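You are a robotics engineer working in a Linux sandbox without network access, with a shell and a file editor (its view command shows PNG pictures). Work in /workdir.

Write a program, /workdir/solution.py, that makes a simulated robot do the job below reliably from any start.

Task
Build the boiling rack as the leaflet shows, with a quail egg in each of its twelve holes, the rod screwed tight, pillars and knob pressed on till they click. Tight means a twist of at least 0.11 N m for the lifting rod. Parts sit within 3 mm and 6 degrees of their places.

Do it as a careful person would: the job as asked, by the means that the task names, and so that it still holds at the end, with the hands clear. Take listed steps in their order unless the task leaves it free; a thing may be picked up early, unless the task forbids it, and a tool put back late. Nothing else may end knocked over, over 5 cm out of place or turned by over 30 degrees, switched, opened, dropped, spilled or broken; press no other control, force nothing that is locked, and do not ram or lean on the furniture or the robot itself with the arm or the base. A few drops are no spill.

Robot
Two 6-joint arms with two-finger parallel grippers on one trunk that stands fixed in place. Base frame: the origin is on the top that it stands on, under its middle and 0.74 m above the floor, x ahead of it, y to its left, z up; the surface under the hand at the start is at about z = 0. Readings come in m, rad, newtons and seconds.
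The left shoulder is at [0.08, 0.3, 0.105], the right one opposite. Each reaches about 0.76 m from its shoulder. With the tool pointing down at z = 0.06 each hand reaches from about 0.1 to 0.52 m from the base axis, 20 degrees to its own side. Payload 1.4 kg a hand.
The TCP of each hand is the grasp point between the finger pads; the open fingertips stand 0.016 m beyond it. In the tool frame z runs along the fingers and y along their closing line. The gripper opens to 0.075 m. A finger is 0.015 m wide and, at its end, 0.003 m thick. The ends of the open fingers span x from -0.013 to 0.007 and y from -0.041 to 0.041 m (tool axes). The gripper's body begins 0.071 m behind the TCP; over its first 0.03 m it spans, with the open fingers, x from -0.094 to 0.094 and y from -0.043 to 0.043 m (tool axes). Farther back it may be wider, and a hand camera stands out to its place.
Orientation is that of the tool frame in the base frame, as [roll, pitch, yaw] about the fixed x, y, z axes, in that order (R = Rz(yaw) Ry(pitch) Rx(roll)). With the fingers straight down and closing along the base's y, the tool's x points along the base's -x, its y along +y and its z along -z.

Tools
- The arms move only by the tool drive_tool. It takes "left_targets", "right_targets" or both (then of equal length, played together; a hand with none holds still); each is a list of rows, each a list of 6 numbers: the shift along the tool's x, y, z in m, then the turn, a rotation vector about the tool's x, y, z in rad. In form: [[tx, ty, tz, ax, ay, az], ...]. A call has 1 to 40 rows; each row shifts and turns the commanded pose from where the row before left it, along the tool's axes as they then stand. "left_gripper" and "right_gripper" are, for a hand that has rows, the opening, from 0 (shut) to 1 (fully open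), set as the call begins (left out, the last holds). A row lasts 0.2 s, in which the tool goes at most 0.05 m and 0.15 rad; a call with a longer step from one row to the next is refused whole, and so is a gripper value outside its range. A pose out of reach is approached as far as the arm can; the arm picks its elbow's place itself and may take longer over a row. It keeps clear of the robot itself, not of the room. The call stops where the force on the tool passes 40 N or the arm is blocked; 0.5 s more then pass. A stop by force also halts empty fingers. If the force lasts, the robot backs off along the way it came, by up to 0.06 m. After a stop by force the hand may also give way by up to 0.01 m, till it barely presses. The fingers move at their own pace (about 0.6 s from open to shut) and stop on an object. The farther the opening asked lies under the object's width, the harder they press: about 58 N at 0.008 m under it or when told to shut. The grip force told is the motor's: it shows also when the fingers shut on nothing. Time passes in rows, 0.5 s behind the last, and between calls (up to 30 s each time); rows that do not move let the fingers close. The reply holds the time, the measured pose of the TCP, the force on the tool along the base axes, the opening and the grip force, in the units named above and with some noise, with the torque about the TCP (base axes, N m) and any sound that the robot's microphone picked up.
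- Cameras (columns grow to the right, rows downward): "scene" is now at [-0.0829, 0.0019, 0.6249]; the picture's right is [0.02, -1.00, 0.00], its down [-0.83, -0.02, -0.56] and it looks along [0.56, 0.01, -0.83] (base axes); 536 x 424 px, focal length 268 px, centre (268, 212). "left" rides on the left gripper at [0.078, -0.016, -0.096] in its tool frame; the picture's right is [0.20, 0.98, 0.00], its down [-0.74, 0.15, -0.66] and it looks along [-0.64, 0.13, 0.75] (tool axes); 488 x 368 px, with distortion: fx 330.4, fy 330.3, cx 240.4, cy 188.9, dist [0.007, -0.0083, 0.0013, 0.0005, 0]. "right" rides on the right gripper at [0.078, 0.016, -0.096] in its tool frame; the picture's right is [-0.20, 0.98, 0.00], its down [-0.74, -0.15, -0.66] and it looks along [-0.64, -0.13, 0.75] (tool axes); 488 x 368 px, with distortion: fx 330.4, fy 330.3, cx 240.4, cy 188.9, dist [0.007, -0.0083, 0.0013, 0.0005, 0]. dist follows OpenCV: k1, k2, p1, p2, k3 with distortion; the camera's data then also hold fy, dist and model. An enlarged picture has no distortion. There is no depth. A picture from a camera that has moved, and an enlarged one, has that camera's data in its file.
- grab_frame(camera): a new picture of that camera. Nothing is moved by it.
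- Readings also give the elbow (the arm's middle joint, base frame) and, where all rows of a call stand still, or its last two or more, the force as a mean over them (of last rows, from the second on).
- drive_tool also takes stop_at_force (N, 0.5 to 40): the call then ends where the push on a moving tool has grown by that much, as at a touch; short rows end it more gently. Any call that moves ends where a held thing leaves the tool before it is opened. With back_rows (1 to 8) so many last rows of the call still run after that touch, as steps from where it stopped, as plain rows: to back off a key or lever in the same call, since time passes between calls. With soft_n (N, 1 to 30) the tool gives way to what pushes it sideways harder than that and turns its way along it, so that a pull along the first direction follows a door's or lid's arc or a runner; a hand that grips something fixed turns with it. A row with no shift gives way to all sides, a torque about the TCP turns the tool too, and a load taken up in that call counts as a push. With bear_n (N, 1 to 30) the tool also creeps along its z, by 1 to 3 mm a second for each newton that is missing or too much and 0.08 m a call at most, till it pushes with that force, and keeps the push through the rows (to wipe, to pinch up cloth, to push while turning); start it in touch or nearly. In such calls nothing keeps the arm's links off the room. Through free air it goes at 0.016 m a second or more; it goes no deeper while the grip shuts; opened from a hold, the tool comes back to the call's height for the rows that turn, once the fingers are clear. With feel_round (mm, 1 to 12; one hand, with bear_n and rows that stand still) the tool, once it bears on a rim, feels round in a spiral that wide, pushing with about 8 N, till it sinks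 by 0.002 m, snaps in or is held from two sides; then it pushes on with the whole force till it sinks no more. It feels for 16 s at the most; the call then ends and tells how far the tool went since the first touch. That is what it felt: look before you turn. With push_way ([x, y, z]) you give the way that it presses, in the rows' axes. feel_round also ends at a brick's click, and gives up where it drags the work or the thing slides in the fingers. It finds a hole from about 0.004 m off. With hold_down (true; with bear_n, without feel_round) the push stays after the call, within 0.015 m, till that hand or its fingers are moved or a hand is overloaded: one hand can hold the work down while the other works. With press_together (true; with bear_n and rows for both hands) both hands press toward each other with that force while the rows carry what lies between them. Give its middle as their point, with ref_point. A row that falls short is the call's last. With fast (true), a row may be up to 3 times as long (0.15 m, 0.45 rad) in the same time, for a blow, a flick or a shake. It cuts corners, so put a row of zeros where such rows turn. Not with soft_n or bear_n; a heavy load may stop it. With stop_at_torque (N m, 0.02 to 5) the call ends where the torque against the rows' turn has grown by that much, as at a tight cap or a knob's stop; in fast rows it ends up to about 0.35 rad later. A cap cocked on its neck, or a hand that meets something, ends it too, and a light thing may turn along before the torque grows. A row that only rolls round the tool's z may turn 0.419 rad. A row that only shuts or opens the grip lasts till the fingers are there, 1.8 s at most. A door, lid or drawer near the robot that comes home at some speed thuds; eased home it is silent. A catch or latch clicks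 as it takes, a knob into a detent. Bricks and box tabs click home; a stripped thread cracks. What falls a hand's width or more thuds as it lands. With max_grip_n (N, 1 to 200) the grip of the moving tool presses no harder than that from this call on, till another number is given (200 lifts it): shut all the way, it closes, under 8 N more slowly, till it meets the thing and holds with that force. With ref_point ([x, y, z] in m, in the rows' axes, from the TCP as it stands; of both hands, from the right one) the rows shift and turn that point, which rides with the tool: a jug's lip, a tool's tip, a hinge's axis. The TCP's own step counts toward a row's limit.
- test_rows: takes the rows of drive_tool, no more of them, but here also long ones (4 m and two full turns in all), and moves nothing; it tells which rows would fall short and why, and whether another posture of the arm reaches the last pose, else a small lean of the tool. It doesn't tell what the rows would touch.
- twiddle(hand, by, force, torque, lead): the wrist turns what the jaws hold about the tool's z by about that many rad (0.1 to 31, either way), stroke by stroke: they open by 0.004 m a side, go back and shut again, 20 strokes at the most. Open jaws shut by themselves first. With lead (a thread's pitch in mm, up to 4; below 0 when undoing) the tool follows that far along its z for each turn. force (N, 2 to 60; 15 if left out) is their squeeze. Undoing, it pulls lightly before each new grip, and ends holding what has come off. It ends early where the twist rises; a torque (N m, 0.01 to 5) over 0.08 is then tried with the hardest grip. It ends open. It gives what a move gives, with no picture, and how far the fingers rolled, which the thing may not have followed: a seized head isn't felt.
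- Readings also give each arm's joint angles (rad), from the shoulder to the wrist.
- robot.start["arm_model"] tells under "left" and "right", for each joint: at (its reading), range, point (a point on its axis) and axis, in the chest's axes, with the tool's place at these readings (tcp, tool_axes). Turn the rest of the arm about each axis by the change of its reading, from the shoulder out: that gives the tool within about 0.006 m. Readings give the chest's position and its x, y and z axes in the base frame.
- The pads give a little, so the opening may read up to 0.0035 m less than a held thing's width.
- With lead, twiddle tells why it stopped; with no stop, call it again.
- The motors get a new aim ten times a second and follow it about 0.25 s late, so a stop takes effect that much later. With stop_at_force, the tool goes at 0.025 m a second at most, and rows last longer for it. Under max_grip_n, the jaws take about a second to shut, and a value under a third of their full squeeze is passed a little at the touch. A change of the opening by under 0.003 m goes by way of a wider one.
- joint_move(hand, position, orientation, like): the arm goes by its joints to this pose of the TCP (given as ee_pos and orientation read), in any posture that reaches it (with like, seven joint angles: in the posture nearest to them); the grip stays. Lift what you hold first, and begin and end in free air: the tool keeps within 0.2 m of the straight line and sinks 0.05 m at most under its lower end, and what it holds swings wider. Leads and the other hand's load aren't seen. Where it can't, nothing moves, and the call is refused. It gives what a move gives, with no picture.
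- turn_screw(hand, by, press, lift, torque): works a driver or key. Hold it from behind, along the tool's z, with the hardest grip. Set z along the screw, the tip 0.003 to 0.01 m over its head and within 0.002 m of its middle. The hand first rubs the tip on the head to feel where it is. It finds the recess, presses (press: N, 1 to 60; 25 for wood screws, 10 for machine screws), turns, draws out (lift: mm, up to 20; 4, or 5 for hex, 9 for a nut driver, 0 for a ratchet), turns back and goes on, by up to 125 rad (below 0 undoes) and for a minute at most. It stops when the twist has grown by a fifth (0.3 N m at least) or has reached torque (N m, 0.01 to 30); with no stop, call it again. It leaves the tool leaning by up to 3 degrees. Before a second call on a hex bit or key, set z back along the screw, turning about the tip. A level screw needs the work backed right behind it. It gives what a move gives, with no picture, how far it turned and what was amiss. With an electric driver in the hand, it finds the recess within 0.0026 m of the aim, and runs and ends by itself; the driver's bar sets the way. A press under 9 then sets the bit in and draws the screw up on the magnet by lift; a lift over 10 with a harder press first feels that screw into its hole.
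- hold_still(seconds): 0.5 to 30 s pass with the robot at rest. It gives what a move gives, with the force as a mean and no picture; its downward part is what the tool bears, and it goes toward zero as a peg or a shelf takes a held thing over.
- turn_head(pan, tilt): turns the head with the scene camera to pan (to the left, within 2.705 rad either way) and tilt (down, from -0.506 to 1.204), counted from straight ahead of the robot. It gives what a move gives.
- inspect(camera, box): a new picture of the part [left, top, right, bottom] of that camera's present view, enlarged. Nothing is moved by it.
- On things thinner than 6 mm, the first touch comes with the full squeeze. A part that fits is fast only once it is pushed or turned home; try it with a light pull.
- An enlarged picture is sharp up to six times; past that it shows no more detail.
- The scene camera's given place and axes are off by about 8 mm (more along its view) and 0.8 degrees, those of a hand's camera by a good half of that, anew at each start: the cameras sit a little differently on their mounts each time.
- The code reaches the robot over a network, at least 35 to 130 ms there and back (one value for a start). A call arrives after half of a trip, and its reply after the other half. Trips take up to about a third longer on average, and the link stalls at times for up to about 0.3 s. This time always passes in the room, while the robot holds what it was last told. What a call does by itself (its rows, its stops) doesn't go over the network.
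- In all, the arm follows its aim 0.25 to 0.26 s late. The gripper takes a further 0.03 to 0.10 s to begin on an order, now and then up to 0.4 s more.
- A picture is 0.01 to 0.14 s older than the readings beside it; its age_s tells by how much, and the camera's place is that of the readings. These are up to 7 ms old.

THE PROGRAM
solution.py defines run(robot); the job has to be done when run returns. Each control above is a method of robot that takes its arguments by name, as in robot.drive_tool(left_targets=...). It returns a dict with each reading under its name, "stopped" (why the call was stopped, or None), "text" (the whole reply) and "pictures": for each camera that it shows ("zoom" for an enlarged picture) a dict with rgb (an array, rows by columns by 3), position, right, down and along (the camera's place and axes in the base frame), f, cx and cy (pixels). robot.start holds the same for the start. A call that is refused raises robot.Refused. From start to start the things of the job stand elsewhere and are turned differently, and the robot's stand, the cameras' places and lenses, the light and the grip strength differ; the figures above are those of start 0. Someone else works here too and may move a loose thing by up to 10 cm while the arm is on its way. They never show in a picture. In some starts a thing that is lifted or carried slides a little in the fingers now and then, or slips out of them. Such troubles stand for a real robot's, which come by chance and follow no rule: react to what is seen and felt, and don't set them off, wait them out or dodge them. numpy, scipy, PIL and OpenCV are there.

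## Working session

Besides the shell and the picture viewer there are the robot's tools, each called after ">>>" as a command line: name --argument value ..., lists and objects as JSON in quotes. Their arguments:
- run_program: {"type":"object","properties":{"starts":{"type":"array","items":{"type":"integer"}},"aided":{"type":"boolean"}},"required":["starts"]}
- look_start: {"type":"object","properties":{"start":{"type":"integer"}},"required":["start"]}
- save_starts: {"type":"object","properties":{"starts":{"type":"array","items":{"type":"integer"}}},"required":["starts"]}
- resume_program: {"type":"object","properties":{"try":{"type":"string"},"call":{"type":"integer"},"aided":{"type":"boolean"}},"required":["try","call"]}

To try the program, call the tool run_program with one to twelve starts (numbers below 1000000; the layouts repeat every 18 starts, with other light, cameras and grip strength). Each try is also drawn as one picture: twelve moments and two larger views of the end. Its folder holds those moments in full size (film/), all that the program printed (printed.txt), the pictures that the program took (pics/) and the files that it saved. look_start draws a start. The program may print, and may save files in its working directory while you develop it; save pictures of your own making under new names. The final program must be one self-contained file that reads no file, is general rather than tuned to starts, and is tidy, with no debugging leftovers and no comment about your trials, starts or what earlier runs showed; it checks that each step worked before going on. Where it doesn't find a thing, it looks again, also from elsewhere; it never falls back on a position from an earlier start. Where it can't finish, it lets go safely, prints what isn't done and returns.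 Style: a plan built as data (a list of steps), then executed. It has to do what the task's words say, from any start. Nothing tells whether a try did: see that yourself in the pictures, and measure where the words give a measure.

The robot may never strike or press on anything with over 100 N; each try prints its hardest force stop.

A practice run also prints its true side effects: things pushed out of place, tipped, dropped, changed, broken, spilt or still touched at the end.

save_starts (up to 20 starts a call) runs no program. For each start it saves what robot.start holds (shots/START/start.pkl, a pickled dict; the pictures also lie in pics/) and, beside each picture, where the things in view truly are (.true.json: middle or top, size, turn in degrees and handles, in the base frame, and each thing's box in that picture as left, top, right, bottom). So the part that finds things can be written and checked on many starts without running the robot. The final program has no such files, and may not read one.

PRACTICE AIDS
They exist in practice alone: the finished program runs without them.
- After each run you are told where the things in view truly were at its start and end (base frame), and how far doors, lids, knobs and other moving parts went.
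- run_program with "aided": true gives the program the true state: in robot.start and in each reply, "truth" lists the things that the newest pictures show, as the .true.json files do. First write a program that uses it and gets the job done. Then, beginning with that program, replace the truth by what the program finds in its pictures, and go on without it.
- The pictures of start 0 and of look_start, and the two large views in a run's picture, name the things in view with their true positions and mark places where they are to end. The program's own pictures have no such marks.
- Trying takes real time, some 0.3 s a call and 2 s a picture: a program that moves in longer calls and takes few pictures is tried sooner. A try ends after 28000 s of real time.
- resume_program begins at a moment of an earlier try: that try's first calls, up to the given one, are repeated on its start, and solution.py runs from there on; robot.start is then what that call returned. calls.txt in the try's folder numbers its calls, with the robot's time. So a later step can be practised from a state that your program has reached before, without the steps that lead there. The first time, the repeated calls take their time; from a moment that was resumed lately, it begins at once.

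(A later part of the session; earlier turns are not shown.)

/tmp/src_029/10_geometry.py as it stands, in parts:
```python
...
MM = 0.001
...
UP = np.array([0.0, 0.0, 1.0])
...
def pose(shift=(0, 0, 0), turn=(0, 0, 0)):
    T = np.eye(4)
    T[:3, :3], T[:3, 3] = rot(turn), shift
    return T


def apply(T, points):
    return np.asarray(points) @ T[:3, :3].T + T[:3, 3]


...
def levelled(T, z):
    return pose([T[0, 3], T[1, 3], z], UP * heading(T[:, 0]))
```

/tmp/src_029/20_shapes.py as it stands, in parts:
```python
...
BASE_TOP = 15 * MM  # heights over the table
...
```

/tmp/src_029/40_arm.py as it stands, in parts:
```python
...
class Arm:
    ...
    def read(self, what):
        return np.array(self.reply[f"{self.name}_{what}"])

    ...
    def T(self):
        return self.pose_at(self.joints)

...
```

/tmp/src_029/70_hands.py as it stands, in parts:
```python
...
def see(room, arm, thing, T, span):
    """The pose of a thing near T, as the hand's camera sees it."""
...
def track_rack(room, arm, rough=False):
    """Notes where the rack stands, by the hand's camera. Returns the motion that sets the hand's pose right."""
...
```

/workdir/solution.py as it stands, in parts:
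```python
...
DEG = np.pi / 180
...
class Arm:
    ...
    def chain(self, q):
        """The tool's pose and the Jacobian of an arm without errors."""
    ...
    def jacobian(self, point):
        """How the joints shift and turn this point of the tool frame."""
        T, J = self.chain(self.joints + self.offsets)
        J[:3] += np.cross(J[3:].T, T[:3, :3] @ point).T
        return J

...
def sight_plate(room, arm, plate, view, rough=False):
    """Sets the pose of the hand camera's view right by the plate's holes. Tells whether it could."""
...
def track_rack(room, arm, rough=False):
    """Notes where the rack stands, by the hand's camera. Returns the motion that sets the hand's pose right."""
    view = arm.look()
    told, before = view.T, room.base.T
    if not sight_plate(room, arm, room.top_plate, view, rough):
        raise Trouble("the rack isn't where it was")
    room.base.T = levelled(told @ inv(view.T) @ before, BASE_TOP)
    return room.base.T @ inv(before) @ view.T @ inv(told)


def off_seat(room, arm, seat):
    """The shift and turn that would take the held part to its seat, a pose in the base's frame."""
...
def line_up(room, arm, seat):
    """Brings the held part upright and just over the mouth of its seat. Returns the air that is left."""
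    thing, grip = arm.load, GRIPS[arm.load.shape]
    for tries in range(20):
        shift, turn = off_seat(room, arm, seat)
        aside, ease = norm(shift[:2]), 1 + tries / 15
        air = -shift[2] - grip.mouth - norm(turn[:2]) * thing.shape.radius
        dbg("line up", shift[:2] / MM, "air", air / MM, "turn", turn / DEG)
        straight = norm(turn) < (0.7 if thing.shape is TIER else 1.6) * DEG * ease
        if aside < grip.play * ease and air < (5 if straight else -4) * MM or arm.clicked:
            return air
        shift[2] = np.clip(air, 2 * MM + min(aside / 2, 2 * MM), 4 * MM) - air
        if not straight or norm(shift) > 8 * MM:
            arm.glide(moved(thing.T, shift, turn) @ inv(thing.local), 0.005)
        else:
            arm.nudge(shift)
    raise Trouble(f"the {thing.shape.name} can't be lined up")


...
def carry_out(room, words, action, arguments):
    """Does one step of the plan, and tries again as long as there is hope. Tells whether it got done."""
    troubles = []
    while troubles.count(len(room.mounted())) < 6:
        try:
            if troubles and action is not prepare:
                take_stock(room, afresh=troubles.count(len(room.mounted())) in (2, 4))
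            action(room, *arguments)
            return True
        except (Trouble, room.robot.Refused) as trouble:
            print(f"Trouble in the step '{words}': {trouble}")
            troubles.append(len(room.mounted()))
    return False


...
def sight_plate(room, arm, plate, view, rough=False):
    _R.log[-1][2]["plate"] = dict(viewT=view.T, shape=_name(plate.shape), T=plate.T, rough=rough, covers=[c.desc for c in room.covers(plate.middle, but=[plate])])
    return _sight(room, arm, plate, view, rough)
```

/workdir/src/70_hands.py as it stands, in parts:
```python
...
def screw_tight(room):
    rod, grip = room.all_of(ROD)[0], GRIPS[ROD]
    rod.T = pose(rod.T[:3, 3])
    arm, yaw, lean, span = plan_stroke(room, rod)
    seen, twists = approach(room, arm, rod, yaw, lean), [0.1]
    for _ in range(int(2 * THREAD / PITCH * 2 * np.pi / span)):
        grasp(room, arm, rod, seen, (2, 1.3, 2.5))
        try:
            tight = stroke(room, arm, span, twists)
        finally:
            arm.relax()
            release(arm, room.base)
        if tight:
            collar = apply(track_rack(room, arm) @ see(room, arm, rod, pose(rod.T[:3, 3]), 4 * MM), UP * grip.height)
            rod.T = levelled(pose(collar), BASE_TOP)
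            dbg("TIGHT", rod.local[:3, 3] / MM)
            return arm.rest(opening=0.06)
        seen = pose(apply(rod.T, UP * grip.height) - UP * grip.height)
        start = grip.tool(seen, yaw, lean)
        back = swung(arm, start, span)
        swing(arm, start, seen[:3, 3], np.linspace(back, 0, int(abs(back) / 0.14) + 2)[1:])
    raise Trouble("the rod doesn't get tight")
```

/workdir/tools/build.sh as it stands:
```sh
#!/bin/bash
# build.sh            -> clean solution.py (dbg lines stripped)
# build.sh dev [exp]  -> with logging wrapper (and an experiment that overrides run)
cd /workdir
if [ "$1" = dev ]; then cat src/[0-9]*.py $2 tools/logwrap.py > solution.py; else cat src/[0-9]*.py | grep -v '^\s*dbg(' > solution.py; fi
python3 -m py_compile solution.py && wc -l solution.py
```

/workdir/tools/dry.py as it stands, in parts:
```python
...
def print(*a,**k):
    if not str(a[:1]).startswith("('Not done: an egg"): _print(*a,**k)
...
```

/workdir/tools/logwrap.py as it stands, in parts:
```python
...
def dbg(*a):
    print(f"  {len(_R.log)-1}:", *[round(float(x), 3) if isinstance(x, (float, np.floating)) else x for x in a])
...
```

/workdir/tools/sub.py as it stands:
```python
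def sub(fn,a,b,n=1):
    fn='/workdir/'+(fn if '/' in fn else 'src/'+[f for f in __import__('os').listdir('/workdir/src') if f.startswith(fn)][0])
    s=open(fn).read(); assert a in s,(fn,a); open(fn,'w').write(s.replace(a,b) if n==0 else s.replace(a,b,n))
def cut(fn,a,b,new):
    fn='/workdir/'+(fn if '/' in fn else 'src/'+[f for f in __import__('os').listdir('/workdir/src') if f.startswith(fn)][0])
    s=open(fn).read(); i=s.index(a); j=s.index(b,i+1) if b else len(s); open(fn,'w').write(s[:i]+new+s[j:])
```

View /tmp/m.png

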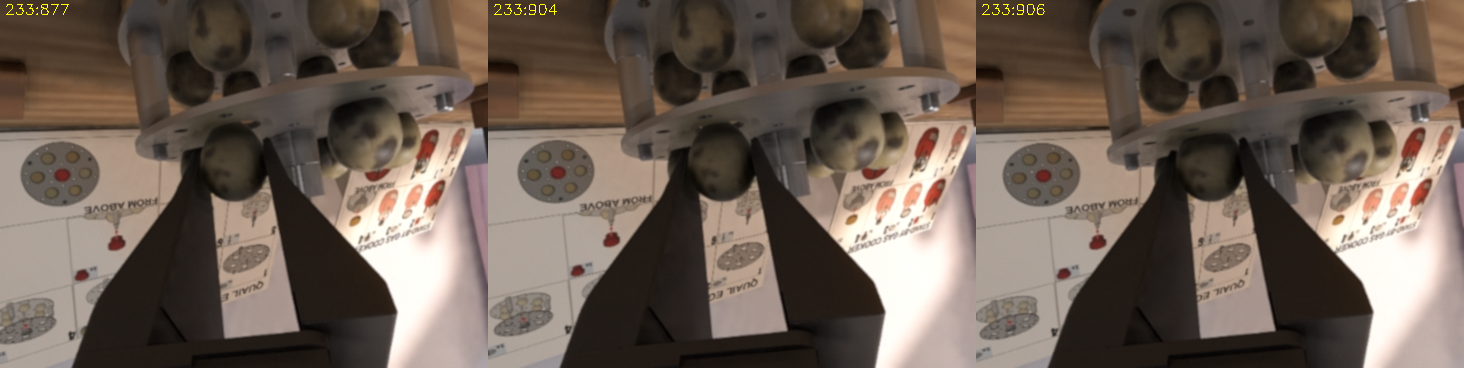

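```bash
cd /workdir; python3 - <<'E'
exec(open('/workdir/tools/sub.py').read())
sub('70','''            collar = apply(track_rack(room, arm) @ see(room, arm, rod, pose(rod.T[:3, 3]), 4 * MM), UP * grip.height)
            rod.T = levelled(pose(collar), BASE_TOP)
            dbg("TIGHT", rod.local[:3, 3] / MM)
''','''            rod.local = pose()
            track_rack(room, arm)
            dbg("TIGHT")
''')
E
cat src/10* src/20*; sed -n '1,/^class Fit/p' src/30*
```

```text
"""Builds the quail egg boiling rack: pillars, six eggs, upper tier, rod, six eggs, knob.

The hole pattern of the rack's plates serves as a gauge. It levels the head camera, calibrates both
arms, and tells where a hand is while it sets a part in. Lengths are in metres, poses are 4x4 matrices.
"""
from collections import namedtuple
from functools import cached_property

import cv2
import numpy as np
from numpy.linalg import inv, norm
from scipy.ndimage import median_filter
from scipy.optimize import least_squares, linear_sum_assignment
from scipy.spatial import cKDTree
from scipy.spatial.transform import Rotation

MM = 0.001
DEG = np.pi / 180
UP = np.array([0.0, 0.0, 1.0])


class Trouble(Exception):
    """A step did not work this time."""


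# ---------------------------------------------------------------- geometry

def rot(vector):
    return cv2.Rodrigues(np.array(vector, float))[0]


def rotvec(matrix):
    return Rotation.from_matrix(matrix).as_rotvec()


def pose(shift=(0, 0, 0), turn=(0, 0, 0)):
    T = np.eye(4)
    T[:3, :3], T[:3, 3] = rot(turn), shift
    return T


def apply(T, points):
    return np.asarray(points) @ T[:3, :3].T + T[:3, 3]


def moved(T, shift=(0, 0, 0), turn=(0, 0, 0)):
    """T shifted, and turned about its own origin, along the outer frame's axes."""
    out = T.copy()
    out[:3, :3] = rot(turn) @ T[:3, :3]
    out[:3, 3] += shift
    return out


def turned_about(point, angle):
    """A turn round the upright through point."""
    return pose(point, UP * angle) @ pose(-point)


def between(A, B):
    """The shift and turn that take pose A to pose B."""
    return np.r_[B[:3, 3] - A[:3, 3], rotvec(B[:3, :3] @ A[:3, :3].T)]


def unit(v):
    return v / np.maximum(norm(v, axis=-1, keepdims=True), 1e-12)


def ring(radius, angles, z=0.0):
    return np.stack(np.broadcast_arrays(radius * np.cos(angles), radius * np.sin(angles), z), -1)


def around(count):
    return np.arange(count) * 2 * np.pi / count


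def heading(v):
    return np.arctan2(v[1], v[0])


def wrapped(angle):
    return (angle + np.pi) % (2 * np.pi) - np.pi


def tilt(T):
    return np.arccos(np.clip(T[2, 2], -1, 1))


def along(origin, axis):
    """A pose at origin whose z points along axis."""
    swing = np.cross(UP, axis) + [1e-9, 0, 0]
    return pose(origin, unit(swing) * np.arctan2(norm(swing), axis[2]))


def levelled(T, z):
    return pose([T[0, 3], T[1, 3], z], UP * heading(T[:, 0]))


# ---------------------------------------------------------------- the shapes of the parts

class Turned:
    """A solid of revolution about z, given as (radius, height) corners in mm from the foot up."""

    def __init__(self, name, profile):
        self.name = name
        self.r, self.z = np.array(profile, float).T * MM
        self.height, self.radius = self.z[-1], self.r.max()

    def radius_at(self, z):
        return np.interp(z, self.z + np.arange(len(self.z)) * 1e-9, self.r)

    def contains(self, points, margin=0.0):
        z = points[..., 2]
        return ((z > self.z[0] - margin) & (z < self.height + margin)
                & (np.hypot(points[..., 0], points[..., 1]) < self.radius_at(z) + margin))

    def edges(self, eye, step):
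        """Points on the outline and on the creases as seen from eye, and the edges' directions there."""
        points, ways = [], []
        for r0, z0, r1, z1 in zip(self.r, self.z, self.r[1:], self.z[1:]):
            if z1 - z0 < 1e-6:
                continue
            cosine = (r0 + (r1 - r0) / (z1 - z0) * (eye[2] - z0)) / max(np.hypot(*eye[:2]), 1e-9)
            count = int((z1 - z0) / step)
            for side in (-1, 1) if abs(cosine) < 1 and count else ():
                angle = heading(eye) + side * np.arccos(cosine)
                low, high = ring(r0, angle, z0), ring(r1, angle, z1)
                points.append(low + np.outer((np.arange(count) + 0.5) / count, high - low))
                ways.append(np.tile(unit(high - low), (count, 1)))
        for r, z in zip(self.r, self.z):
            angles = around(int(2 * np.pi * r / step) + 1)
            points.append(ring(r, angles, z))
            ways.append(ring(1, angles + np.pi / 2))
        points, ways = np.vstack(points), np.vstack(ways)
        seen = ~self.contains(sight_lines(points, eye, 0.7 * MM, 60), -0.1 * MM).any(1)
        return points[seen], ways[seen]

    @cached_property
    def cloud(self):
        levels = np.linspace(self.z[0], self.height, int((self.height - self.z[0]) / (6 * MM)) + 2)
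        return np.vstack([ring(self.radius_at(z), around(10), z) for z in levels])


class Egg(Turned):
    """An egg on its pointed end: an ellipsoid that tapers toward the foot."""

    def __init__(self, name, radius, height, taper):
        up = np.sin(np.linspace(-np.pi / 2, np.pi / 2, 121))
        super().__init__(name, np.c_[radius * np.sqrt(1 - up ** 2) * (1 + taper * up), height / 2 * (1 + up)])
        self.facing = np.arctan2(-np.gradient(self.r), np.gradient(self.z))

    def surface(self, normals):
        r, z = (np.interp(np.arcsin(normals[:, 2]), self.facing, values) for values in (self.r, self.z))
        return ring(r, heading(normals.T), z)

    def edges(self, eye, step):
        sight = eye - UP * self.height / 2
        outward = apply(along([0, 0, 0], unit(sight)), ring(1, around(int(2 * np.pi * self.radius / step))))
        return self.surface(unit(outward + sight * self.radius / (sight @ sight))), np.cross(unit(sight), outward)


class Plate:
    """A perforated disc of the rack, with its origin in the middle of its upper face."""
    radius, thickness, height = 78 * MM, 3 * MM, 0.0

    def __init__(self, name, more_holes, bosses):
        self.name, self.bosses = name, bosses
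        six = around(6)
        drains = np.vstack([ring(26 * MM, six + 30 * DEG), ring(69 * MM, six - 9 * DEG), ring(69 * MM, six + 9 * DEG)])
        self.holes = [(p, 10.5 * MM) for p in EGG_HOLES] + [(p, 2.75 * MM) for p in drains] + more_holes

    def contains(self, points, margin=0.0):
        z = points[..., 2]
        inside = (z < 0) & (z > -self.thickness - margin) & (norm(points[..., :2], axis=-1) < self.radius + margin)
        for place, boss in self.bosses:
            inside |= boss.contains(points - place, margin)
        return inside

    def edges(self, eye, step):
        """Points on the rims of the holes and of the disc; seen from above, the metal lies right of each way."""
        points, ways = [], []
        for centre, radius in self.holes + [(np.zeros(3), -self.radius)]:
            angles = around(120 if radius < 0 else max(10, int(2 * np.pi * radius / max(step, 2 * MM))))
            points.append(centre + ring(radius, angles))
            ways.append(ring(1, angles + np.pi / 2))
        points, ways = np.vstack(points), np.vstack(ways)
        seen = ~self.contains(sight_lines(points, eye, 2 * MM, 25), 0.5 * MM).any(1)
        return points[seen], ways[seen]

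    @cached_property
    def cloud(self):
        disc = [ring(r, around(int(r / (1.3 * MM))), z) for r in np.linspace(13 * MM, self.radius, 6)
                for z in (0, -self.thickness)]
        return np.vstack(disc + [place + boss.cloud for place, boss in self.bosses])


def sight_lines(points, eye, step, count):
    """For each point, count samples on its way toward the eye."""
    return points[:, None] + unit(eye - points)[:, None] * (np.arange(1, count + 1) * step)[:, None]


def hand_distance(points, width, side):
    """Roughly how far points in the tool frame are from the fingers, the gripper's body and its camera."""
    x, y, z = np.moveaxis(points, -1, 0) / MM
    levels = [-70, -55, -40, -20, -5, 16]
    back = np.interp(z, levels, [-97, -97, -58, -38, -25, -4])
    inner = np.interp(z, levels, [5, 4.5, 3.5, 2.3, 1.2, 0]) + width / MM / 2
    outer = np.interp(z, levels, [30, 30, 24, 15, 9, 3]) + width / MM / 2

    def outside(*gaps):
        gaps = np.array(gaps)
        return norm(np.maximum(gaps, 0), axis=0) + np.minimum(gaps.max(0), 0)

    finger = outside(np.maximum(x - 6.5, 0.7 * (back - x)), np.maximum(inner - abs(y), abs(y) - outer),
                     abs(z + 27) - 43)
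    body = outside(abs(x + 44) - 52, abs(y) - 45, abs(z + 80) - 15)
    wrist = outside(np.hypot(x + 44, y) - 40, abs(z + 150) - 55)
    bar = outside(abs(x - 30) - 55, abs(y + 10 * side) - 16, abs(z + 122) - 18)
    camera = norm([x - 87, y + 18 * side, z + 107], axis=0) - 23
    return np.min([finger, body, wrist, bar, camera], 0) * MM


POSTS = np.array([[60, y, z, 62] for y in (-300, 300) for z in (60, 100)]  # balls round the robot's fixed parts
                 + [[10 - 0.3 * z, 0, z, 50 if z < 70 else 25] for z in range(20, 300, 40)]) * MM
KEPT_CLEAR = np.array([[60, 300, 60, 58], [66, 300, 103, 60], [-16, 0, 20, 55], [-16, 0, 58, 55]]  # by the left arm itself
                      + [[58, y, 36, 40] for y in range(230, 371, 35)]) * MM
EGG_HOLES = ring(48 * MM, around(6))
PEG_PLACES = ring(68 * MM, around(3) + 90 * DEG)
PEG = Turned("peg", [(3, 0), (3, 9), (2, 10)])
STUD = Turned("stud", [(3, 0), (3, 15), (2, 16)])
HUB = Turned("hub", [(12, 0), (12, 16.7)])
BASE = Plate("base", [], [(place, PEG) for place in PEG_PLACES] + [(np.zeros(3), STUD)])
TIER = Plate("upper tier", [(place, 3.9 * MM) for place in PEG_PLACES], [(np.zeros(3), HUB)])
PILLAR = Turned("pillar", [(7, 0), (7, 11), (7, 46), (3, 46), (3, 55), (2, 56)])
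ROD = Turned("rod", [(6.5, 0), (6.5, 19), (6.5, 66), (12, 66), (12, 82), (5, 82), (5, 115), (3, 115), (3, 124), (2, 125)])
KNOB = Turned("knob", [(11, 0), (11, 14), (16, 14), (16, 23), (12, 26)])
EGG = Egg("egg", 13.24, 33.6, 0.135)
CUP = Turned("cup", [(19, -6), (15, 8)])  # of the egg holder, from its egg's foot

BASE_TOP = 15 * MM  # heights over the table
BOARD_TOP = 8 * MM
EGG_IN_CUP = 5.7 * MM

EGG_SEATS = EGG_HOLES - UP * 8 * MM  # places of a part's origin on the part that holds it
TIER_SEAT = UP * 49 * MM
KNOB_SEAT = UP * 115 * MM
EGG_PLACES = np.vstack([EGG_SEATS, EGG_SEATS + TIER_SEAT])
THREAD, PITCH, TIGHT = 5.5 * MM, 1 * MM, 0.11


# ---------------------------------------------------------------- pictures

class View:
    """A picture, and the pose T of its camera in the room."""

    def __init__(self, camera, picture, T=None):
        self.camera, self.picture, self.rgb = camera, picture, picture["rgb"]
        self.size = np.array(self.rgb.shape[1::-1])
        self.focal = np.array([picture["f"], picture.get("fy", picture["f"])])
        self.centre = np.array([picture["cx"], picture["cy"]]) - 0.5
        self.distortion = picture.get("dist", [0] * 5)
        self.told = pose(picture["position"], rotvec(np.c_[picture["right"], picture["down"], picture["along"]]))
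        self.T = self.told if T is None else T

    @property
    def eye(self):
        return self.T[:3, 3]

    def project(self, points):
        local = (np.asarray(points) - self.eye) @ self.T[:3, :3]
        x, y = np.moveaxis(np.clip(local[..., :2] / np.maximum(local[..., 2:], 1e-3), -1.5, 1.5), -1, 0)
        k1, k2, p1, p2, k3 = self.distortion
        r2 = x * x + y * y
        gain = 1 + r2 * (k1 + r2 * (k2 + r2 * k3))
        bent = [x * gain + 2 * p1 * x * y + p2 * (r2 + 2 * x * x), y * gain + p1 * (r2 + 2 * y * y) + 2 * p2 * x * y]
        return np.stack(bent, -1) * self.focal + self.centre

    def on_level(self, pixels, z):
        """Where the rays of these pixels meet the level plane at height z."""
        flat = (np.asarray(pixels) - self.centre) / self.focal
        rays = np.concatenate([flat, np.ones_like(flat[..., :1])], -1) @ self.T[:3, :3].T
        return self.eye + rays * (z - self.eye[2]) / np.minimum(rays[..., 2:], -1e-3)

    def ground(self):
        """For each pixel, its place on the table."""
        return self.on_level(np.moveaxis(np.indices(self.size[::-1])[::-1], 0, -1), 0.0)

    def shows(self, pixels, border=3):
        return np.all((pixels > border) & (pixels < self.size - 1 - border), -1)

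    def scale(self, point):
        """Pixels a metre at this point."""
        return self.focal[0] / max((point - self.eye) @ self.T[:3, 2], 1e-3)

    def reduced(self, factor):
        """This view with fewer pixels."""
        factor = min(factor, 1)
        scaled = {key: self.picture[key] * factor for key in ("f", "fy", "cx", "cy") if key in self.picture}
        rgb = cv2.resize(self.rgb, None, fx=factor, fy=factor, interpolation=cv2.INTER_AREA)
        return View(self.camera, {**self.picture, **scaled, "rgb": rgb}, self.T)

    def shadeless(self):
        """This view with its colours heightened and its shadows damped."""
        rgb = self.rgb.astype(np.float32) + 10
        grey = rgb.mean(-1, keepdims=True)
        return View(self.camera, {**self.picture, "rgb": 110 * (rgb / grey) ** 2 * np.sqrt(grey / np.median(grey))}, self.T)

    @cached_property
    def smooth(self):
        return cv2.GaussianBlur(self.rgb.astype(np.float32), (0, 0), 0.7)

    @cached_property
    def blueness(self):
        return (self.smooth[..., 2] + 2) / (self.smooth[..., 0] + 4)

    @cached_property
    def wood_blueness(self):
        wood = (self.blueness < 0.72) & (self.smooth[..., 0] > 50) & (self.smooth[..., 0] < 245)
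        return float(np.median(self.blueness[wood])) if wood.sum() > 500 else 0.48

    @cached_property
    def wood(self):
        red, green = self.smooth[..., 0], self.smooth[..., 1]
        plain = (self.blueness < self.wood_blueness + 0.14) & (green > 0.5 * red) & (red > 35)
        return (plain | (red > 245) & (green > 170) & (self.blueness < 0.85)).astype(np.float32)

    @cached_property
    def greyness(self):
        """Near zero on wood in any light, high on metal."""
        return self.smooth[..., 2] - self.wood_blueness * self.smooth[..., 0]

    @cached_property
    def edge_maps(self):
        """For eight directions: how clearly each pixel lies on a sharp edge across that direction."""
        fine = np.log(self.smooth + 25)
        fine -= cv2.GaussianBlur(fine, (0, 0), 2.5)
        gx, gy = cv2.Sobel(fine, -1, 1, 0) / 8, cv2.Sobel(fine, -1, 0, 1) / 8
        across = np.array([norm(gx * np.float32(np.cos(a)) + gy * np.float32(np.sin(a)), axis=-1)
                           for a in around(16)[:8]])
        lengthwise = np.roll(across, 4, 0)
        return (across - lengthwise) / (across + lengthwise + 0.02)


def grab(robot, camera, T=None):
    return View(camera, robot.grab_frame(camera=camera)["pictures"][camera], T)


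def zoom(robot, view, corner, size):
    """A new, enlarged picture of a part of the view."""
    box = np.round(np.r_[corner, corner + size]).astype(int).tolist()
    return View(view.camera, robot.inspect(camera=view.camera, box=box)["pictures"]["zoom"], view.T)


def enlarge(robot, view, point, radius):
    """A new, enlarged picture of what lies within radius of point."""
    size = view.size * np.clip(2 * radius * view.scale(point) / view.size[1], 1 / 6, 0.95)
    return zoom(robot, view, np.clip(view.project(point) - size / 2, 0, view.size - size), size)


def sample(image, pixels):
    pixels = np.asarray(pixels, np.float32)
    grid = pixels.reshape(-1, pixels.shape[-2], 2)
    found = cv2.remap(image, grid[..., 0], grid[..., 1], cv2.INTER_CUBIC, borderMode=cv2.BORDER_REPLICATE)
    return found.reshape(pixels.shape[:-1] + image.shape[2:])


class Outline:
    """The edges of a shape that a view shows, given things that may hide them."""

    def __init__(self, view, shape, T, covers=(), spacing=3):
        self.view, self.shape = view, shape
        points, ways = shape.edges(apply(inv(T), view.eye), max(spacing / view.scale(T[:3, 3]), 0.5 * MM))
        seen = view.shows(view.project(apply(T, points)))
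        lines = sight_lines(apply(T, points), view.eye, 2 * MM, 110) if covers else None
        for cover in covers:
            seen[seen] &= ~cover(lines[seen]).any(1)
        self.points, self.ways = points[seen], ways[seen]

    def pixels(self, T):
        return self.view.project(apply(T, self.points))

    def normals(self, T):
        way = unit(self.view.project(apply(T, self.points + 1e-4 * self.ways)) - self.pixels(T))
        return np.c_[-way[:, 1], way[:, 0]]

    def directions(self, T):
        return np.round(heading(self.normals(T).T) / np.pi * 8).astype(int) % 8

    def score(self, T, shifts):
        """How well the picture's edges agree with each point of the outline, for each of these shifts of the shape."""
        middle = apply(T, self.points.mean(0))
        offsets = self.view.project(middle + shifts) - self.view.project(middle)
        at = np.clip(np.round(self.pixels(T) + offsets[:, None]).astype(int), 0, self.view.size - 1)
        return self.view.edge_maps[self.directions(T), at[..., 1], at[..., 0]]

    def search(self, T, reach):
        """The picture's edge next to each point: its pixel, the normal and a weight."""
        pixels, normals = self.pixels(T), self.normals(T)
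        steps = np.arange(-reach - 1, reach + 1.01, 0.5)
        line = pixels[:, None] + steps[:, None] * normals[:, None]
        if isinstance(self.shape, Plate):
            profile = sample(self.view.greyness, line)
            slope = (profile[:, 2:] - profile[:, :-2]) / 8
        else:
            aside = (normals[:, ::-1] * [1, -1])[:, None]
            profile = sum(sample(self.view.smooth, line + k * aside) for k in (-1, 0, 1)) / 3
            slope = norm(profile[:, 2:] - profile[:, :-2], axis=-1) / np.clip(np.median(profile) / 14, 3, 8)
        steps = steps[2:-2]
        before, here, after = slope[:, :-2], slope[:, 1:-1], slope[:, 2:]
        peaks = np.where((here >= before) & (here >= after) & (here > 0.25), here, 0)
        best = np.arange(len(pixels)), np.argmax(np.sqrt(peaks) * (1 - 0.6 * (steps / reach) ** 2), 1)
        bend = np.minimum(before[best] - 2 * here[best] + after[best], -1e-6)
        offset = steps[best[1]] + 0.25 * np.clip((before[best] - after[best]) / bend, -1, 1)
        return pixels + normals * offset[:, None], normals, np.minimum(peaks[best], 1)


class Fit:
```

```bash
cd /workdir; cat src/40* src/60*
```

```text
# ---------------------------------------------------------------- the arms

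JOINTS = [0, 1, 3, 4, 5, 6]
PARKED = np.array([-0.2, -0.45, 1.6, 1.4, 1.57, 0.0])
LOOKOUTS = [PARKED + [swing, 0.1, -0.1, -0.5, 0, 0] for swing in (0.6, 1.2)]
FRICTION = np.array([3, 8, 7, 4, 6, 4]) * 1e-3  # how far each joint stays short of its aim
SHIVER = np.array([ring(r, 2.1 * k, 1.2 * r * (-1) ** k) for k, r in enumerate(np.linspace(3 * MM, 0.6 * MM, 7))])
FULL_OPENING = 75 * MM
WRIST, MOTOR_RADIUS = np.array([-44, 0, -165]) * MM, 42 * MM
HAND_CORNERS = np.array([[x, side * y, z] for side in (-1, 1) for x, y, z in [
    (6, 25, 16), (-38, 35, -20), (-97, 45, -55), (-90, 45, -95), (8, 45, -65), (-80, 25, -170), (45, 25, -105),
    (100, 35, -92), (110, 30, -115)]]) * MM
FINGERTIP = np.array([6.0, 0.0, 15.5]) * MM  # the corner that the hand's camera sees


def tool_pose(point, yaw, lean, pinch=(0, 0, 0)):
    """The tool with its camera facing along yaw, its fingers leaning that way, and pinch (tool frame) at point."""
    return pose(point, UP * yaw) @ pose(turn=[0, np.pi - lean, 0]) @ pose(-np.asarray(pinch, float))


class Arm:
    """One arm: its kinematics with the errors found by calibration, its camera and its moves."""

    def __init__(self, robot, name):
        self.robot, self.name, self.side = robot, name, 1 if name == "left" else -1
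        model, chest = robot.start["arm_model"][name], np.array(robot.start["chest position"])
        self.home, self.limits = np.array(model["at"])[JOINTS], np.array(model["range"])[JOINTS]
        self.limits[2, 0] = 0.55  # a straighter elbow doesn't hold steady
        self.points, self.axes = np.array(model["point"])[JOINTS] + chest, unit(np.array(model["axis"])[JOINTS])
        self.home_tool = pose(model["tcp"] + chest, rotvec(np.transpose(model["tool_axes"])))
        self.offsets, self.sag, self.shift, self.tip = np.zeros(6), np.zeros(6), np.zeros(3), np.zeros(3)
        self.reply, self.aim, self.opening = robot.start, self.home.copy(), FULL_OPENING
        self.mount = inv(self.told_pose()) @ self.lens().told
        self.load, self.clicked, self.darts, self.calibrated, self.snags = None, False, 0, False, []

    def read(self, what):
        return np.array(self.reply[f"{self.name}_{what}"])

    @property
    def joints(self):
        return self.read("joint angles")[JOINTS]

    @property
    def width(self):
        return float(self.read("width"))

    @property
    def blocked(self):
        """Whether the last move fell short."""
        return bool(self.reply["stopped"]) or "out of reach" in self.reply["text"]

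    def told_pose(self):
        return pose(self.read("ee_pos"), Rotation.from_euler("xyz", self.read("orientation")).as_rotvec())

    def chain(self, q):
        """The tool's pose and the Jacobian of an arm without errors."""
        R, t, axes, points = np.eye(3), np.zeros(3), np.empty((6, 3)), np.empty((6, 3))
        for i, (axis, point) in enumerate(zip(self.axes, self.points)):
            axes[i], points[i] = R @ axis, R @ point + t
            R = R @ rot(axis * (q[i] - self.home[i]))
            t = points[i] - R @ point
        T = np.eye(4)
        T[:3, :3], T[:3, 3] = R, t
        T = T @ self.home_tool
        return T, np.vstack([np.cross(axes, T[:3, 3] - points).T, axes.T])

    def bend(self, q):
        """How far the hand's weight bends each joint."""
        T, J = self.chain(q)
        return -self.sag * (J[2] + np.cross(J[3:].T, T[:3, :3] @ [-0.04, 0, -0.11])[:, 2])

    def pose_at(self, q):
        q = q + self.offsets
        T = self.chain(q + self.bend(q))[0]
        return moved(T, self.shift + T[:3, :3] @ self.tip)

    @property
    def T(self):
        return self.pose_at(self.joints)

    def jacobian(self, point):
        """How the joints shift and turn this point of the tool frame."""
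        T, J = self.chain(self.joints + self.offsets)
        J[:3] += np.cross(J[3:].T, T[:3, :3] @ point).T
        return J

    def bearings(self, T):
        """Roughly how far the arm has to swing, and the hand to roll, for the tool pose T."""
        swing = heading(apply(T, WRIST) - self.points[0])
        return swing, wrapped(heading(T[:, 1]) - np.pi / 2 - swing)

    def solve(self, goal, margin=0.05):
        """The joint readings that put the tool at goal, or None if it is out of reach."""
        goal = moved(goal, -self.shift - goal[:3, :3] @ self.tip)
        swing, roll = self.bearings(goal)
        q = np.array([swing * self.axes[0, 2], 0.4, 1.5, 1.0, np.pi / 2, roll * np.sign(self.axes[5, 2])])
        for _ in range(16):
            T, J = self.chain(q)
            error = between(T, goal)
            if norm(error) < 2e-5:
                q = q - self.offsets - self.bend(q)
                return q if self.leeway(q) > margin else None
            step = J.T @ np.linalg.solve(J @ J.T + 1e-6 * np.eye(6), error)
            q = q + step * min(1, 0.6 / abs(step).max())
        return None

    def leeway(self, q):
        """The angle left before a joint meets its end."""
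        both = np.array([q, q + self.offsets])
        return min((both - self.limits[:, 0]).min(), (self.limits[:, 1] - both).min())

    def leaning(self, T, angle):
        """T with the fingers leaning farther outward by this angle."""
        return moved(T, turn=unit(np.cross(T[:3, 3] - self.points[0], UP)) * angle)

    def solve_leaning(self, goal):
        """Like solve, but the tool may lean outward as far as it takes."""
        options = (self.solve(self.leaning(goal, lean * DEG), 0.02) for lean in range(0, 50, 4))
        return next((q for q in options if q is not None), None)

    def reach(self, point):
        return norm((point - self.points[0])[:2])

    def hazard(self, q):
        """Grows as the hand nears the robot's body, as the elbow juts out sideways, and where the arm was stopped."""
        T = self.chain(q)[0]
        gaps = hand_distance(apply(inv(T), KEPT_CLEAR[:, :3] * [1, self.side, 1]), 0.05, self.side) - KEPT_CLEAR[:, 3]
        cramp = np.clip(0.022 - min(gaps.min(), apply(T, WRIST)[0] - self.points[0, 0]), 0, 0.024) / 0.009
        jut = max(-np.sin(q[1]) * np.sin(max(q[0], 0)) - 0.3, 0)
        return cramp ** 2 + 30 * jut + sum(max(3 - 15 * norm((q - snag)[:3]), 0) for snag in self.snags)

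    def motor(self, T):
        """The middle of the wrist's motor for the tool pose T."""
        wrist = apply(T, WRIST)
        return wrist + 0.05 * unit(np.cross(np.cross(wrist - self.points[0], UP), T[:3, 2]))

    def hull(self, T):
        """The outermost points of the hand and its wrist for the tool pose T."""
        return np.vstack([apply(T, HAND_CORNERS), self.motor(T) + ring(MOTOR_RADIUS, around(8))])

    def cloud(self):
        """Points on the hand and the arm."""
        bones = np.linspace([apply(self.T, WRIST), self.points[1]], self.read("elbow"), 6).reshape(-1, 3)
        return np.vstack([self.hull(self.T)] + [bones + 0.045 * way for way in [*np.eye(3), *-np.eye(3)]])

    def cover(self):
        """A test for points that lie in the hand."""
        into_tool, width = inv(self.T), self.width

        def inside(points):
            local = apply(into_tool, points)
            near = (norm(local, axis=-1) < 0.25) & (local[..., 0] < 0.01) & (local[..., 2] < 0.02)
            near[near] = hand_distance(local[near], width, self.side) < 1 * MM
            return near
        return inside

    def drive(self, path, stride=0.045, opening=None, **options):
        """Moves through these joint aims, with at least one row for each. Tells whether it got through."""
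        rows, aim = [], self.aim
        for q in path:
            count = 1
            while True:
                poses = [self.chain(step)[0] for step in np.linspace(aim, q, count + 1)]
                steps = np.array([between(np.eye(4), inv(a) @ b) for a, b in zip(poses, poses[1:])])
                excess = max(norm(steps[:, :3], axis=1).max() / stride, norm(steps[:, 3:], axis=1).max() / 0.145)
                if excess <= 1:
                    break
                count = max(count + 1, int(count * excess))
            rows, aim = rows + steps.tolist(), np.array(q, float)
        if opening is not None:
            self.opening = float(np.clip(opening, 0, FULL_OPENING))
            options[f"{self.name}_gripper"] = self.opening / FULL_OPENING
        for first in range(0, len(rows), 40):
            self.reply = self.robot.drive_tool(**{f"{self.name}_targets": rows[first:first + 40]}, **options)
            self.clicked |= any(sound in str(self.reply.get("heard")) for sound in ("snap", "click"))
            if self.blocked:
                self.aim = self.joints
                return False
        self.aim = aim
        return True

    def relax(self):
        """Ends all pushing."""
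        self.drive([self.joints])

    def rest(self, rows=1, **options):
        self.drive([self.aim] * rows, **options)

    def line(self, goal, start=None):
        """Joint aims along the straight line to goal."""
        start = self.pose_at(self.aim) if start is None else start
        change = between(start, goal)
        count = int(max(norm(change[:3]) / 0.015, norm(change[3:]) / 0.14)) + 1
        path = [self.solve(moved(start, *np.split(change * part, 2)), 0.005) for part in np.arange(1, count + 1) / count]
        if any(q is None for q in path):
            raise Trouble(f"the {self.name} hand can't reach along its way")
        return path

    @property
    def slop(self):
        """How far the aim must lie under the tool before it sinks."""
        return abs(self.chain(self.joints)[1][2]) @ FRICTION

    @property
    def lag(self):
        """How far the aim lies under the tool."""
        return (self.T - self.pose_at(self.aim))[2, 3]

    def glide(self, goal, stride=0.012, **options):
        """Goes straight to goal, aiming as much beyond it as the joints will trail. What is left over is learnt."""
        path = self.line(goal, self.T)
        if self.drive(path + FRICTION * np.tanh((path[-1] - self.joints) / (2 * FRICTION)), stride, **options):
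            self.aim += 0.6 * np.clip(self.joints - path[-1], -1.5 * FRICTION, 1.5 * FRICTION)

    def step(self, shift, detours=(), **options):
        """Shifts the aim, by way of these offsets from its new place."""
        goal = moved(self.pose_at(self.aim), shift)
        return self.drive([self.line(moved(goal, d), goal)[-1] for d in [*detours, np.zeros(3)]], 0.012, **options)

    def nudge(self, shift):
        """A fine shift. To break the joints' friction, the aim darts past its place or circles in on it."""
        self.darts = 0 if norm(shift[:2]) > 1.6 * MM or self.darts > 2 else self.darts + 1
        if self.darts:
            self.step(0.7 * shift, [2 * MM * unit(shift)])
        else:
            goal = moved(self.T, shift)
            self.drive([self.line(moved(goal, d), goal)[-1] for d in [*SHIVER, np.zeros(3)]])
            self.aim += 0.6 * (self.joints - self.aim)  # the robot's own aim drifts; here it shows

    def lens(self, T=None):
        """A view that tells how the hand's camera projects from the pose T."""
        return View(self.name, self.robot.start["pictures"][self.name], T)

    def look(self, point=None, radius=0.0):
        """A picture from the hand's camera; with a point, an enlarged one of its surroundings."""
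        if point is None:
            return grab(self.robot, self.name, self.T @ self.mount)
        return enlarge(self.robot, self.lens(self.T @ self.mount), point, radius)

    def calibrate(self, sightings, pictures):
        """Fits the arm's errors to (joint readings, true camera pose) pairs. Returns the misfit of each."""
        self.mount = moved(self.mount, FINGERTIP - [0, 0.75 * MM * self.side, 0] - self.fingertips(pictures))
        mount = self.mount
        spread = np.r_[[0.05] * 6, [1e-4, 0.03, 0.05, 0.08, 0.08, 1e-4], [0.015] * 3, [0.01] * 3, [0.002] * 3]
        usual = np.r_[np.zeros(9), 0.1, 0.1, np.zeros(10)]
        play = np.array([2.2, 0.9, 0.9, 1.0, 1.6, 1.3]) * 1e-3
        whiten = []
        for q, _ in sightings:
            J = self.chain(q)[1] * play
            whiten.append(inv(np.linalg.cholesky(J @ J.T + np.diag(np.repeat([0.4 * MM, 0.08 * DEG], 3) ** 2))))

        def misfit(scaled):
            self.offsets, self.sag, self.shift, turn, self.tip = np.split(usual + scaled * spread, [6, 12, 15, 18])
            self.mount = pose(FINGERTIP, turn) @ pose(-FINGERTIP) @ mount
            return np.array([W @ between(self.pose_at(q), camera @ inv(self.mount))
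                             for W, (q, camera) in zip(whiten, sightings)])

        best = least_squares(lambda x: np.r_[misfit(x).ravel(), x], np.zeros(21), loss="soft_l1", f_scale=2.5).x
        return norm(misfit(best), axis=1)

    def fingertips(self, views):
        """Where the open fingers' tips show in the tool frame. The median of the views blurs all else away."""
        view = self.lens(self.mount)
        image = np.percentile([v.smooth[..., 0] for v in views], 60, axis=0).astype(np.float32)
        spread = np.outer([-1, 1], [0, FULL_OPENING / 2 + 1 * MM, 0])
        tips = []
        for expected in view.project(FINGERTIP + spread):
            pixels = expected + grid(55, 0.25, (1, 0), (0, 1))
            patch = sample(image, pixels)
            dark = patch < (np.percentile(patch, 1) + np.percentile(patch, 55)) / 2
            _, labels = cv2.connectedComponents(dark.astype(np.uint8))
            finger = pixels[labels == np.bincount(labels[-1][dark[-1]]).argmax()]
            outward = unit(np.diff(view.project(FINGERTIP + spread), axis=0)[0])[::-1] * [1, -1]
            extent = finger @ outward
            end = finger[extent > extent.max() - 2.5].mean(0)
            tips.append(end + outward * (extent.max() - end @ outward))
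        return least_squares(lambda tip: (view.project(tip + spread) - tips).ravel(), FINGERTIP).x


# ---------------------------------------------------------------- getting about

def clearance(arm, T, width, cloud):
    """How near the hand at T and its wrist's motor come to the cloud's points, the table or the robot's posts."""
    near, motor = cloud[norm(cloud - T[:3, 3], axis=1) < 0.24], arm.motor(T)
    points = np.vstack([POSTS[:, :3], near])
    gaps = np.minimum(hand_distance(apply(inv(T), points), width, arm.side), norm(points - motor, axis=1) - MOTOR_RADIUS)
    gaps[:len(POSTS)] -= POSTS[:, 3]
    heights = apply(T, HAND_CORNERS[HAND_CORNERS[:, 2] < 0])[:, 2]
    return np.r_[gaps, heights, motor[2] - MOTOR_RADIUS].min()


def travel(room, arm, q, opening=None):
    """Takes the arm to these joint readings by the shortest way that clears everything."""
    cloud = np.vstack([room.obstacles(but=[arm.load])] + [other.cloud() for other in room.arms if other is not arm])
    tree = cKDTree(cloud)
    carried = apply(arm.load.local, arm.load.shape.cloud) if arm.load else np.zeros((1, 3))
    width = max(arm.width, opening or 0)

    def trouble_at(joints):
        T = arm.pose_at(joints)
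        outline = np.vstack([arm.hull(T), apply(T, carried[::15])])
        gap = min(clearance(arm, T, width, cloud), tree.query(apply(T, carried))[0].min(), outline[:, 2].min() - 0.017)
        return gap, room.risk(outline) + arm.hazard(joints), T[:3, 3]

    def via(joints, height, reach):
        T = arm.pose_at(joints)
        spoke = (T[:3, 3] - arm.points[0]) * [1, 1, 0]
        least = min(norm(spoke) + 0.9 * (height - max(T[2, 3], 0.1)), 0.25)  # near the shoulder, the hand rises outward
        outward = unit(spoke) * np.clip(norm(spoke), least, reach) - spoke
        return arm.solve_leaning(moved(T, outward + UP * max(height - T[2, 3], 0)))

    ends, options = [trouble_at(arm.aim), trouble_at(q)], []
    for height, reach in [(0, 1)] + [(h, r) for h in (0.1, 0.14, 0.18, 0.22, 0.27) for r in (1, 0.4, 0.32)]:
        stages = [(min(height, 0.1), 1), (height, 1), (height, reach)]
        path = [via(arm.aim, *stage) for stage in stages] + [via(q, *stage) for stage in stages[::-1]]
        path = [arm.aim] + [p for p in path if p is not None] + [q]
        path = [a for a, b in zip(path, path[1:]) if abs(a - b).max() > 0.01] + [q]
        tight, astray = 0.0, 0.0
        for a, b in zip(path, path[1:]):
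            for joints in np.linspace(a, b, int(abs(a - b).max() / 0.06) + 2)[1:]:
                gap, risk, at = trouble_at(joints)
                wanted = min(0.025, *(end_gap + 0.15 * norm((at - end_at)[:2]) for end_gap, _, end_at in ends))
                allowed = max(0.0, *(end_risk - 20 * norm((at - end_at)[:2]) for _, end_risk, end_at in ends))
                tight, astray = max(tight, (wanted - gap) / 0.003), astray + 0.35 * max(risk - allowed, 0)
        options.append((max(tight, tight ** 2 / 2) + astray, path))
        if options[-1][0] < 0.7:
            break
    cost, path = min(options, key=lambda option: option[0])
    dbg("travel", arm.name, "option", len(options), "cost", cost) if cost > 0.7 else None
    if not arm.drive(path[1:] or path, opening=opening):
        arm.snags.append(arm.joints)
        raise Trouble(f"the {arm.name} arm was stopped on its way")


def park(room, arm):
    if abs(arm.aim - PARKED).max() > 0.05:
        travel(room, arm, PARKED)


def sight_plate(room, arm, plate, view, rough=False):
    """Sets the pose of the hand camera's view right by the plate's holes. Tells whether it could."""
    fit = locate_plate(view, plate.shape, plate.T, 0.07 if rough else 8 * MM, room.covers(plate.middle, but=[plate]))
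    dbg("sight", plate.shape.name, "share", fit.share, fit.count, between(plate.T, fit.T) * [1e3, 1e3, 1e3, 57.3, 57.3, 57.3]) if rough or fit.share < 0.8 else None
    if fit.share < 0.55 or fit.count < 40:
        return False
    view.T = plate.T @ inv(fit.T) @ view.T
    return True


def viewpoints(room, arm, count):
    """Postures, as unlike each other as may be, in which the hand's camera sees a plate from a safe height."""
    cloud, chance, found = room.obstacles(), room.chance, []
    for plate in [room.base, room.base, room.tier] * 250:
        yaw = heading(plate.middle - arm.points[0]) + chance.uniform(-1.6, 1.6)
        T = tool_pose([0, 0, 0], yaw, chance.uniform(-0.1, 0.6)) @ pose(turn=[chance.uniform(-0.3, 0.3), 0, 0])
        ahead = np.array([chance.uniform(-0.2, 0.2), chance.uniform(-0.25, -0.15), 1]) * chance.uniform(0.2, 0.3)
        T = moved(T, plate.middle - apply(T @ arm.mount, ahead))
        if T[2, 3] > 0.085 and room.risk(arm.hull(T)) < 0.3 and clearance(arm, T, FULL_OPENING, cloud) > 0.05:
            q = arm.solve(T, 0.1)
            found += [] if q is None or arm.hazard(q) else [(q, plate)]
    chosen = found[:1]
    while len(chosen) < min(count, len(found)):
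        chosen.append(max(found, key=lambda f: min(norm((f[0] - c[0]) * [2, 2, 1.5, 1, 2, 0.6]) for c in chosen)))
    dbg("viewpoints", arm.name, len(found))
    return sorted(chosen, key=lambda c: c[0][5])


def calibrate(room, arm):
    """Finds the arm's errors from where its camera truly is, by the plates, in several postures."""
    sightings, views = [], []
    for q, plate in viewpoints(room, arm, 10):
        travel(room, arm, q, FULL_OPENING)
        arm.rest()
        views.append(arm.look())
        if sight_plate(room, arm, plate, views[-1], rough=True):
            sightings.append((arm.joints, views[-1].T))
    park(room, arm)
    for plate in (room.base, room.tier):
        if norm(between(plate.T, room.see_plate(plate)) * [1, 1, 0, 0, 0, 0.1]) > 2 * MM:
            raise Trouble(f"the {plate.shape.name} has been moved")
    while len(sightings) >= 6:
        misfit = arm.calibrate(sightings, views)
        dbg("calibrated", arm.name, "misfit", misfit, "off", arm.offsets / DEG, "sag", arm.sag, "shift", arm.shift / MM, "mount", arm.mount[:3, 3] / MM)
        arm.calibrated = misfit.max() < 8
        if arm.calibrated:
            return
        del sightings[np.argmax(misfit)]
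    raise Trouble(f"the {arm.name} hand's camera doesn't find the plates")


def look_elsewhere(room):
    """While parts are missing: swings an arm over the table, which bares what it hid and lends its camera."""
    for arm in room.arms[::-1]:
        for posture in LOOKOUTS:
            if room.missing():
                travel(room, arm, posture)
                arm.rest()
                room.survey()
            if room.missing() and arm.calibrated:
                room.search(arm.look())
        park(room, arm)
```

```bash
cd /workdir; python3 - <<'E'
exec(open('/workdir/tools/sub.py').read())
sub('20','''POSTS = np.array([[60, y, z, 62] for y in (-300, 300) for z in (60, 100)]  # balls round the robot's fixed parts
''','''# Balls (x, y, z, radius): round the robot's fixed parts, and those that the left arm refuses to enter.
POSTS = np.array([[60, y, z, 62] for y in (-300, 300) for z in (60, 100)]
''')
sub('20','''[-16, 0, 58, 55]]  # by the left arm itself
                      + [[58, y, 36, 40] for y in range(230, 371, 35)]) * MM
''','''[-16, 0, 58, 55]]
                      + [[58, y, 36, 40] for y in range(230, 371, 35)]) * MM

''')
sub('80','except (Trouble, room.robot.Refused) as trouble:','except (Trouble, ValueError, room.robot.Refused) as trouble:')
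E
tools/build.sh; awk 'length>124 {print FILENAME": "FNR": "length}' solution.py; grep -n "dbg\|truth\|open(" solution.py; cat > /tmp/unused.py <<'E'
import ast,collections
src=open('/workdir/solution.py').read(); t=ast.parse(src)
loads=collections.Counter(n.id for n in ast.walk(t) if isinstance(n,ast.Name) and isinstance(n.ctx,ast.Load))
attrs=collections.Counter(n.attr for n in ast.walk(t) if isinstance(n,ast.Attribute) and isinstance(n.ctx,ast.Load))
for n in t.body:
    names=[n.name] if isinstance(n,(ast.FunctionDef,ast.ClassDef)) else [x.id for x in ast.walk(n) if isinstance(x,ast.Name) and isinstance(x.ctx,ast.Store)] if isinstance(n,ast.Assign) else [a.asname or a.name for a in n.names] if isinstance(n,(ast.Import,ast.ImportFrom)) else []
    for x in names:
        if not loads[x]: print('unused global',x)
for f in ast.walk(t):
    if isinstance(f,ast.FunctionDef):
        st={x.id for x in ast.walk(f) if isinstance(x,ast.Name) and isinstance(x.ctx,ast.Store)}|{a.arg for a in f.args.args}
        ld={x.id for x in ast.walk(f) if isinstance(x,ast.Name) and isinstance(x.ctx,ast.Load)}
        for x in st-ld-{'_','self'}: print('unused local',f.name,x)
    if isinstance(f,ast.ClassDef):
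        for m in f.body:
            if isinstance(m,ast.FunctionDef) and not attrs[m.name] and m.name!='__init__': print('unused method',f.name,m.name)
for n in ast.walk(t):
    if isinstance(n,ast.Attribute) and isinstance(n.ctx,ast.Store) and not attrs[n.attr]: print('unused attr',n.attr)
import builtins
defined={x.id for x in ast.walk(t) if isinstance(x,ast.Name) and isinstance(x.ctx,ast.Store)}|{n.name for n in ast.walk(t) if isinstance(n,(ast.FunctionDef,ast.ClassDef,ast.ExceptHandler))}|{a.arg for a in ast.walk(t) if isinstance(a,ast.arg)}|{a.asname or a.name for a in ast.walk(t) if isinstance(a,ast.alias)}|set(dir(builtins))
print('undefined',set(loads)-defined)
E
python3 /tmp/unused.py; grep -n "#" solution.py | grep -v "# ---"; cp -r src /tmp/src_030
```

```text
1916 solution.py
unused global run
unused method Arm jacobian
unused local travel cost
unused local sight_plate arm
unused local set_in turn
undefined set()
222:# Balls (x, y, z, radius): round the robot's fixed parts, and those that the left arm refuses to enter.
239:CUP = Turned("cup", [(19, -6), (15, 8)])  # of the egg holder, from its egg's foot
241:BASE_TOP = 15 * MM  # heights over the table
245:EGG_SEATS = EGG_HOLES - UP * 8 * MM  # places of a part's origin on the part that holds it
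586:FRICTION = np.array([3, 8, 7, 4, 6, 4]) * 1e-3  # how far each joint stays short of its aim
593:FINGERTIP = np.array([6.0, 0.0, 15.5]) * MM  # the corner that the hand's camera sees
608:        self.limits[2, 0] = 0.55  # a straighter elbow doesn't hold steady
808:            self.aim += 0.6 * (self.joints - self.aim)  # the robot's own aim drifts; here it shows
1217:        least = min(norm(spoke) + 0.9 * (height - max(T[2, 3], 0.1)), 0.25)  # near the shoulder, the hand rises outward
1341:LIFT = 22 * MM  # frees a part from its cup or peg
1357:        return costs  # the hand's camera would not see the plate's holes
1423:    if shape is EGG:  # its shadow is as round as the egg itself
1579:    if thing.shape is TIER:  # it fills the view of the hand's camera
```

```bash
cd /workdir; python3 - <<'E'
exec(open('/workdir/tools/sub.py').read())
sub('40','''    def jacobian(self, point):
        """How the joints shift and turn this point of the tool frame."""
        T, J = self.chain(self.joints + self.offsets)
        J[:3] += np.cross(J[3:].T, T[:3, :3] @ point).T
        return J

''','')
sub('60','''    cost, path = min(options, key=lambda option: option[0])
    dbg("travel", arm.name, "option", len(options), "cost", cost) if cost > 0.7 else None
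''','''    _, path = min(options, key=lambda option: option[0])
    dbg("travel", arm.name, "option", len(options), "cost", _) if _ > 0.7 else None
''')
sub('60','def sight_plate(room, arm, plate,','def sight_plate(room, plate,')
sub('60','if sight_plate(room, arm, plate,','if sight_plate(room, plate,')
sub('70','sight_plate(room, arm, room.top_plate','sight_plate(room, room.top_plate')
sub('70','''            shift, turn = off_seat(room, arm, seat)
            dbg("set in", shift / MM, "turn", turn / DEG,''','''            shift, _ = off_seat(room, arm, seat)
            dbg("set in", shift / MM, "turn", _ / DEG,''')
E
tools/build.sh; python3 /tmp/unused.py; cp -r src/* /tmp/src_030/; cp solution.py /tmp/solution_030.py
```

```text
1910 solution.py
unused global run
undefined set()
```

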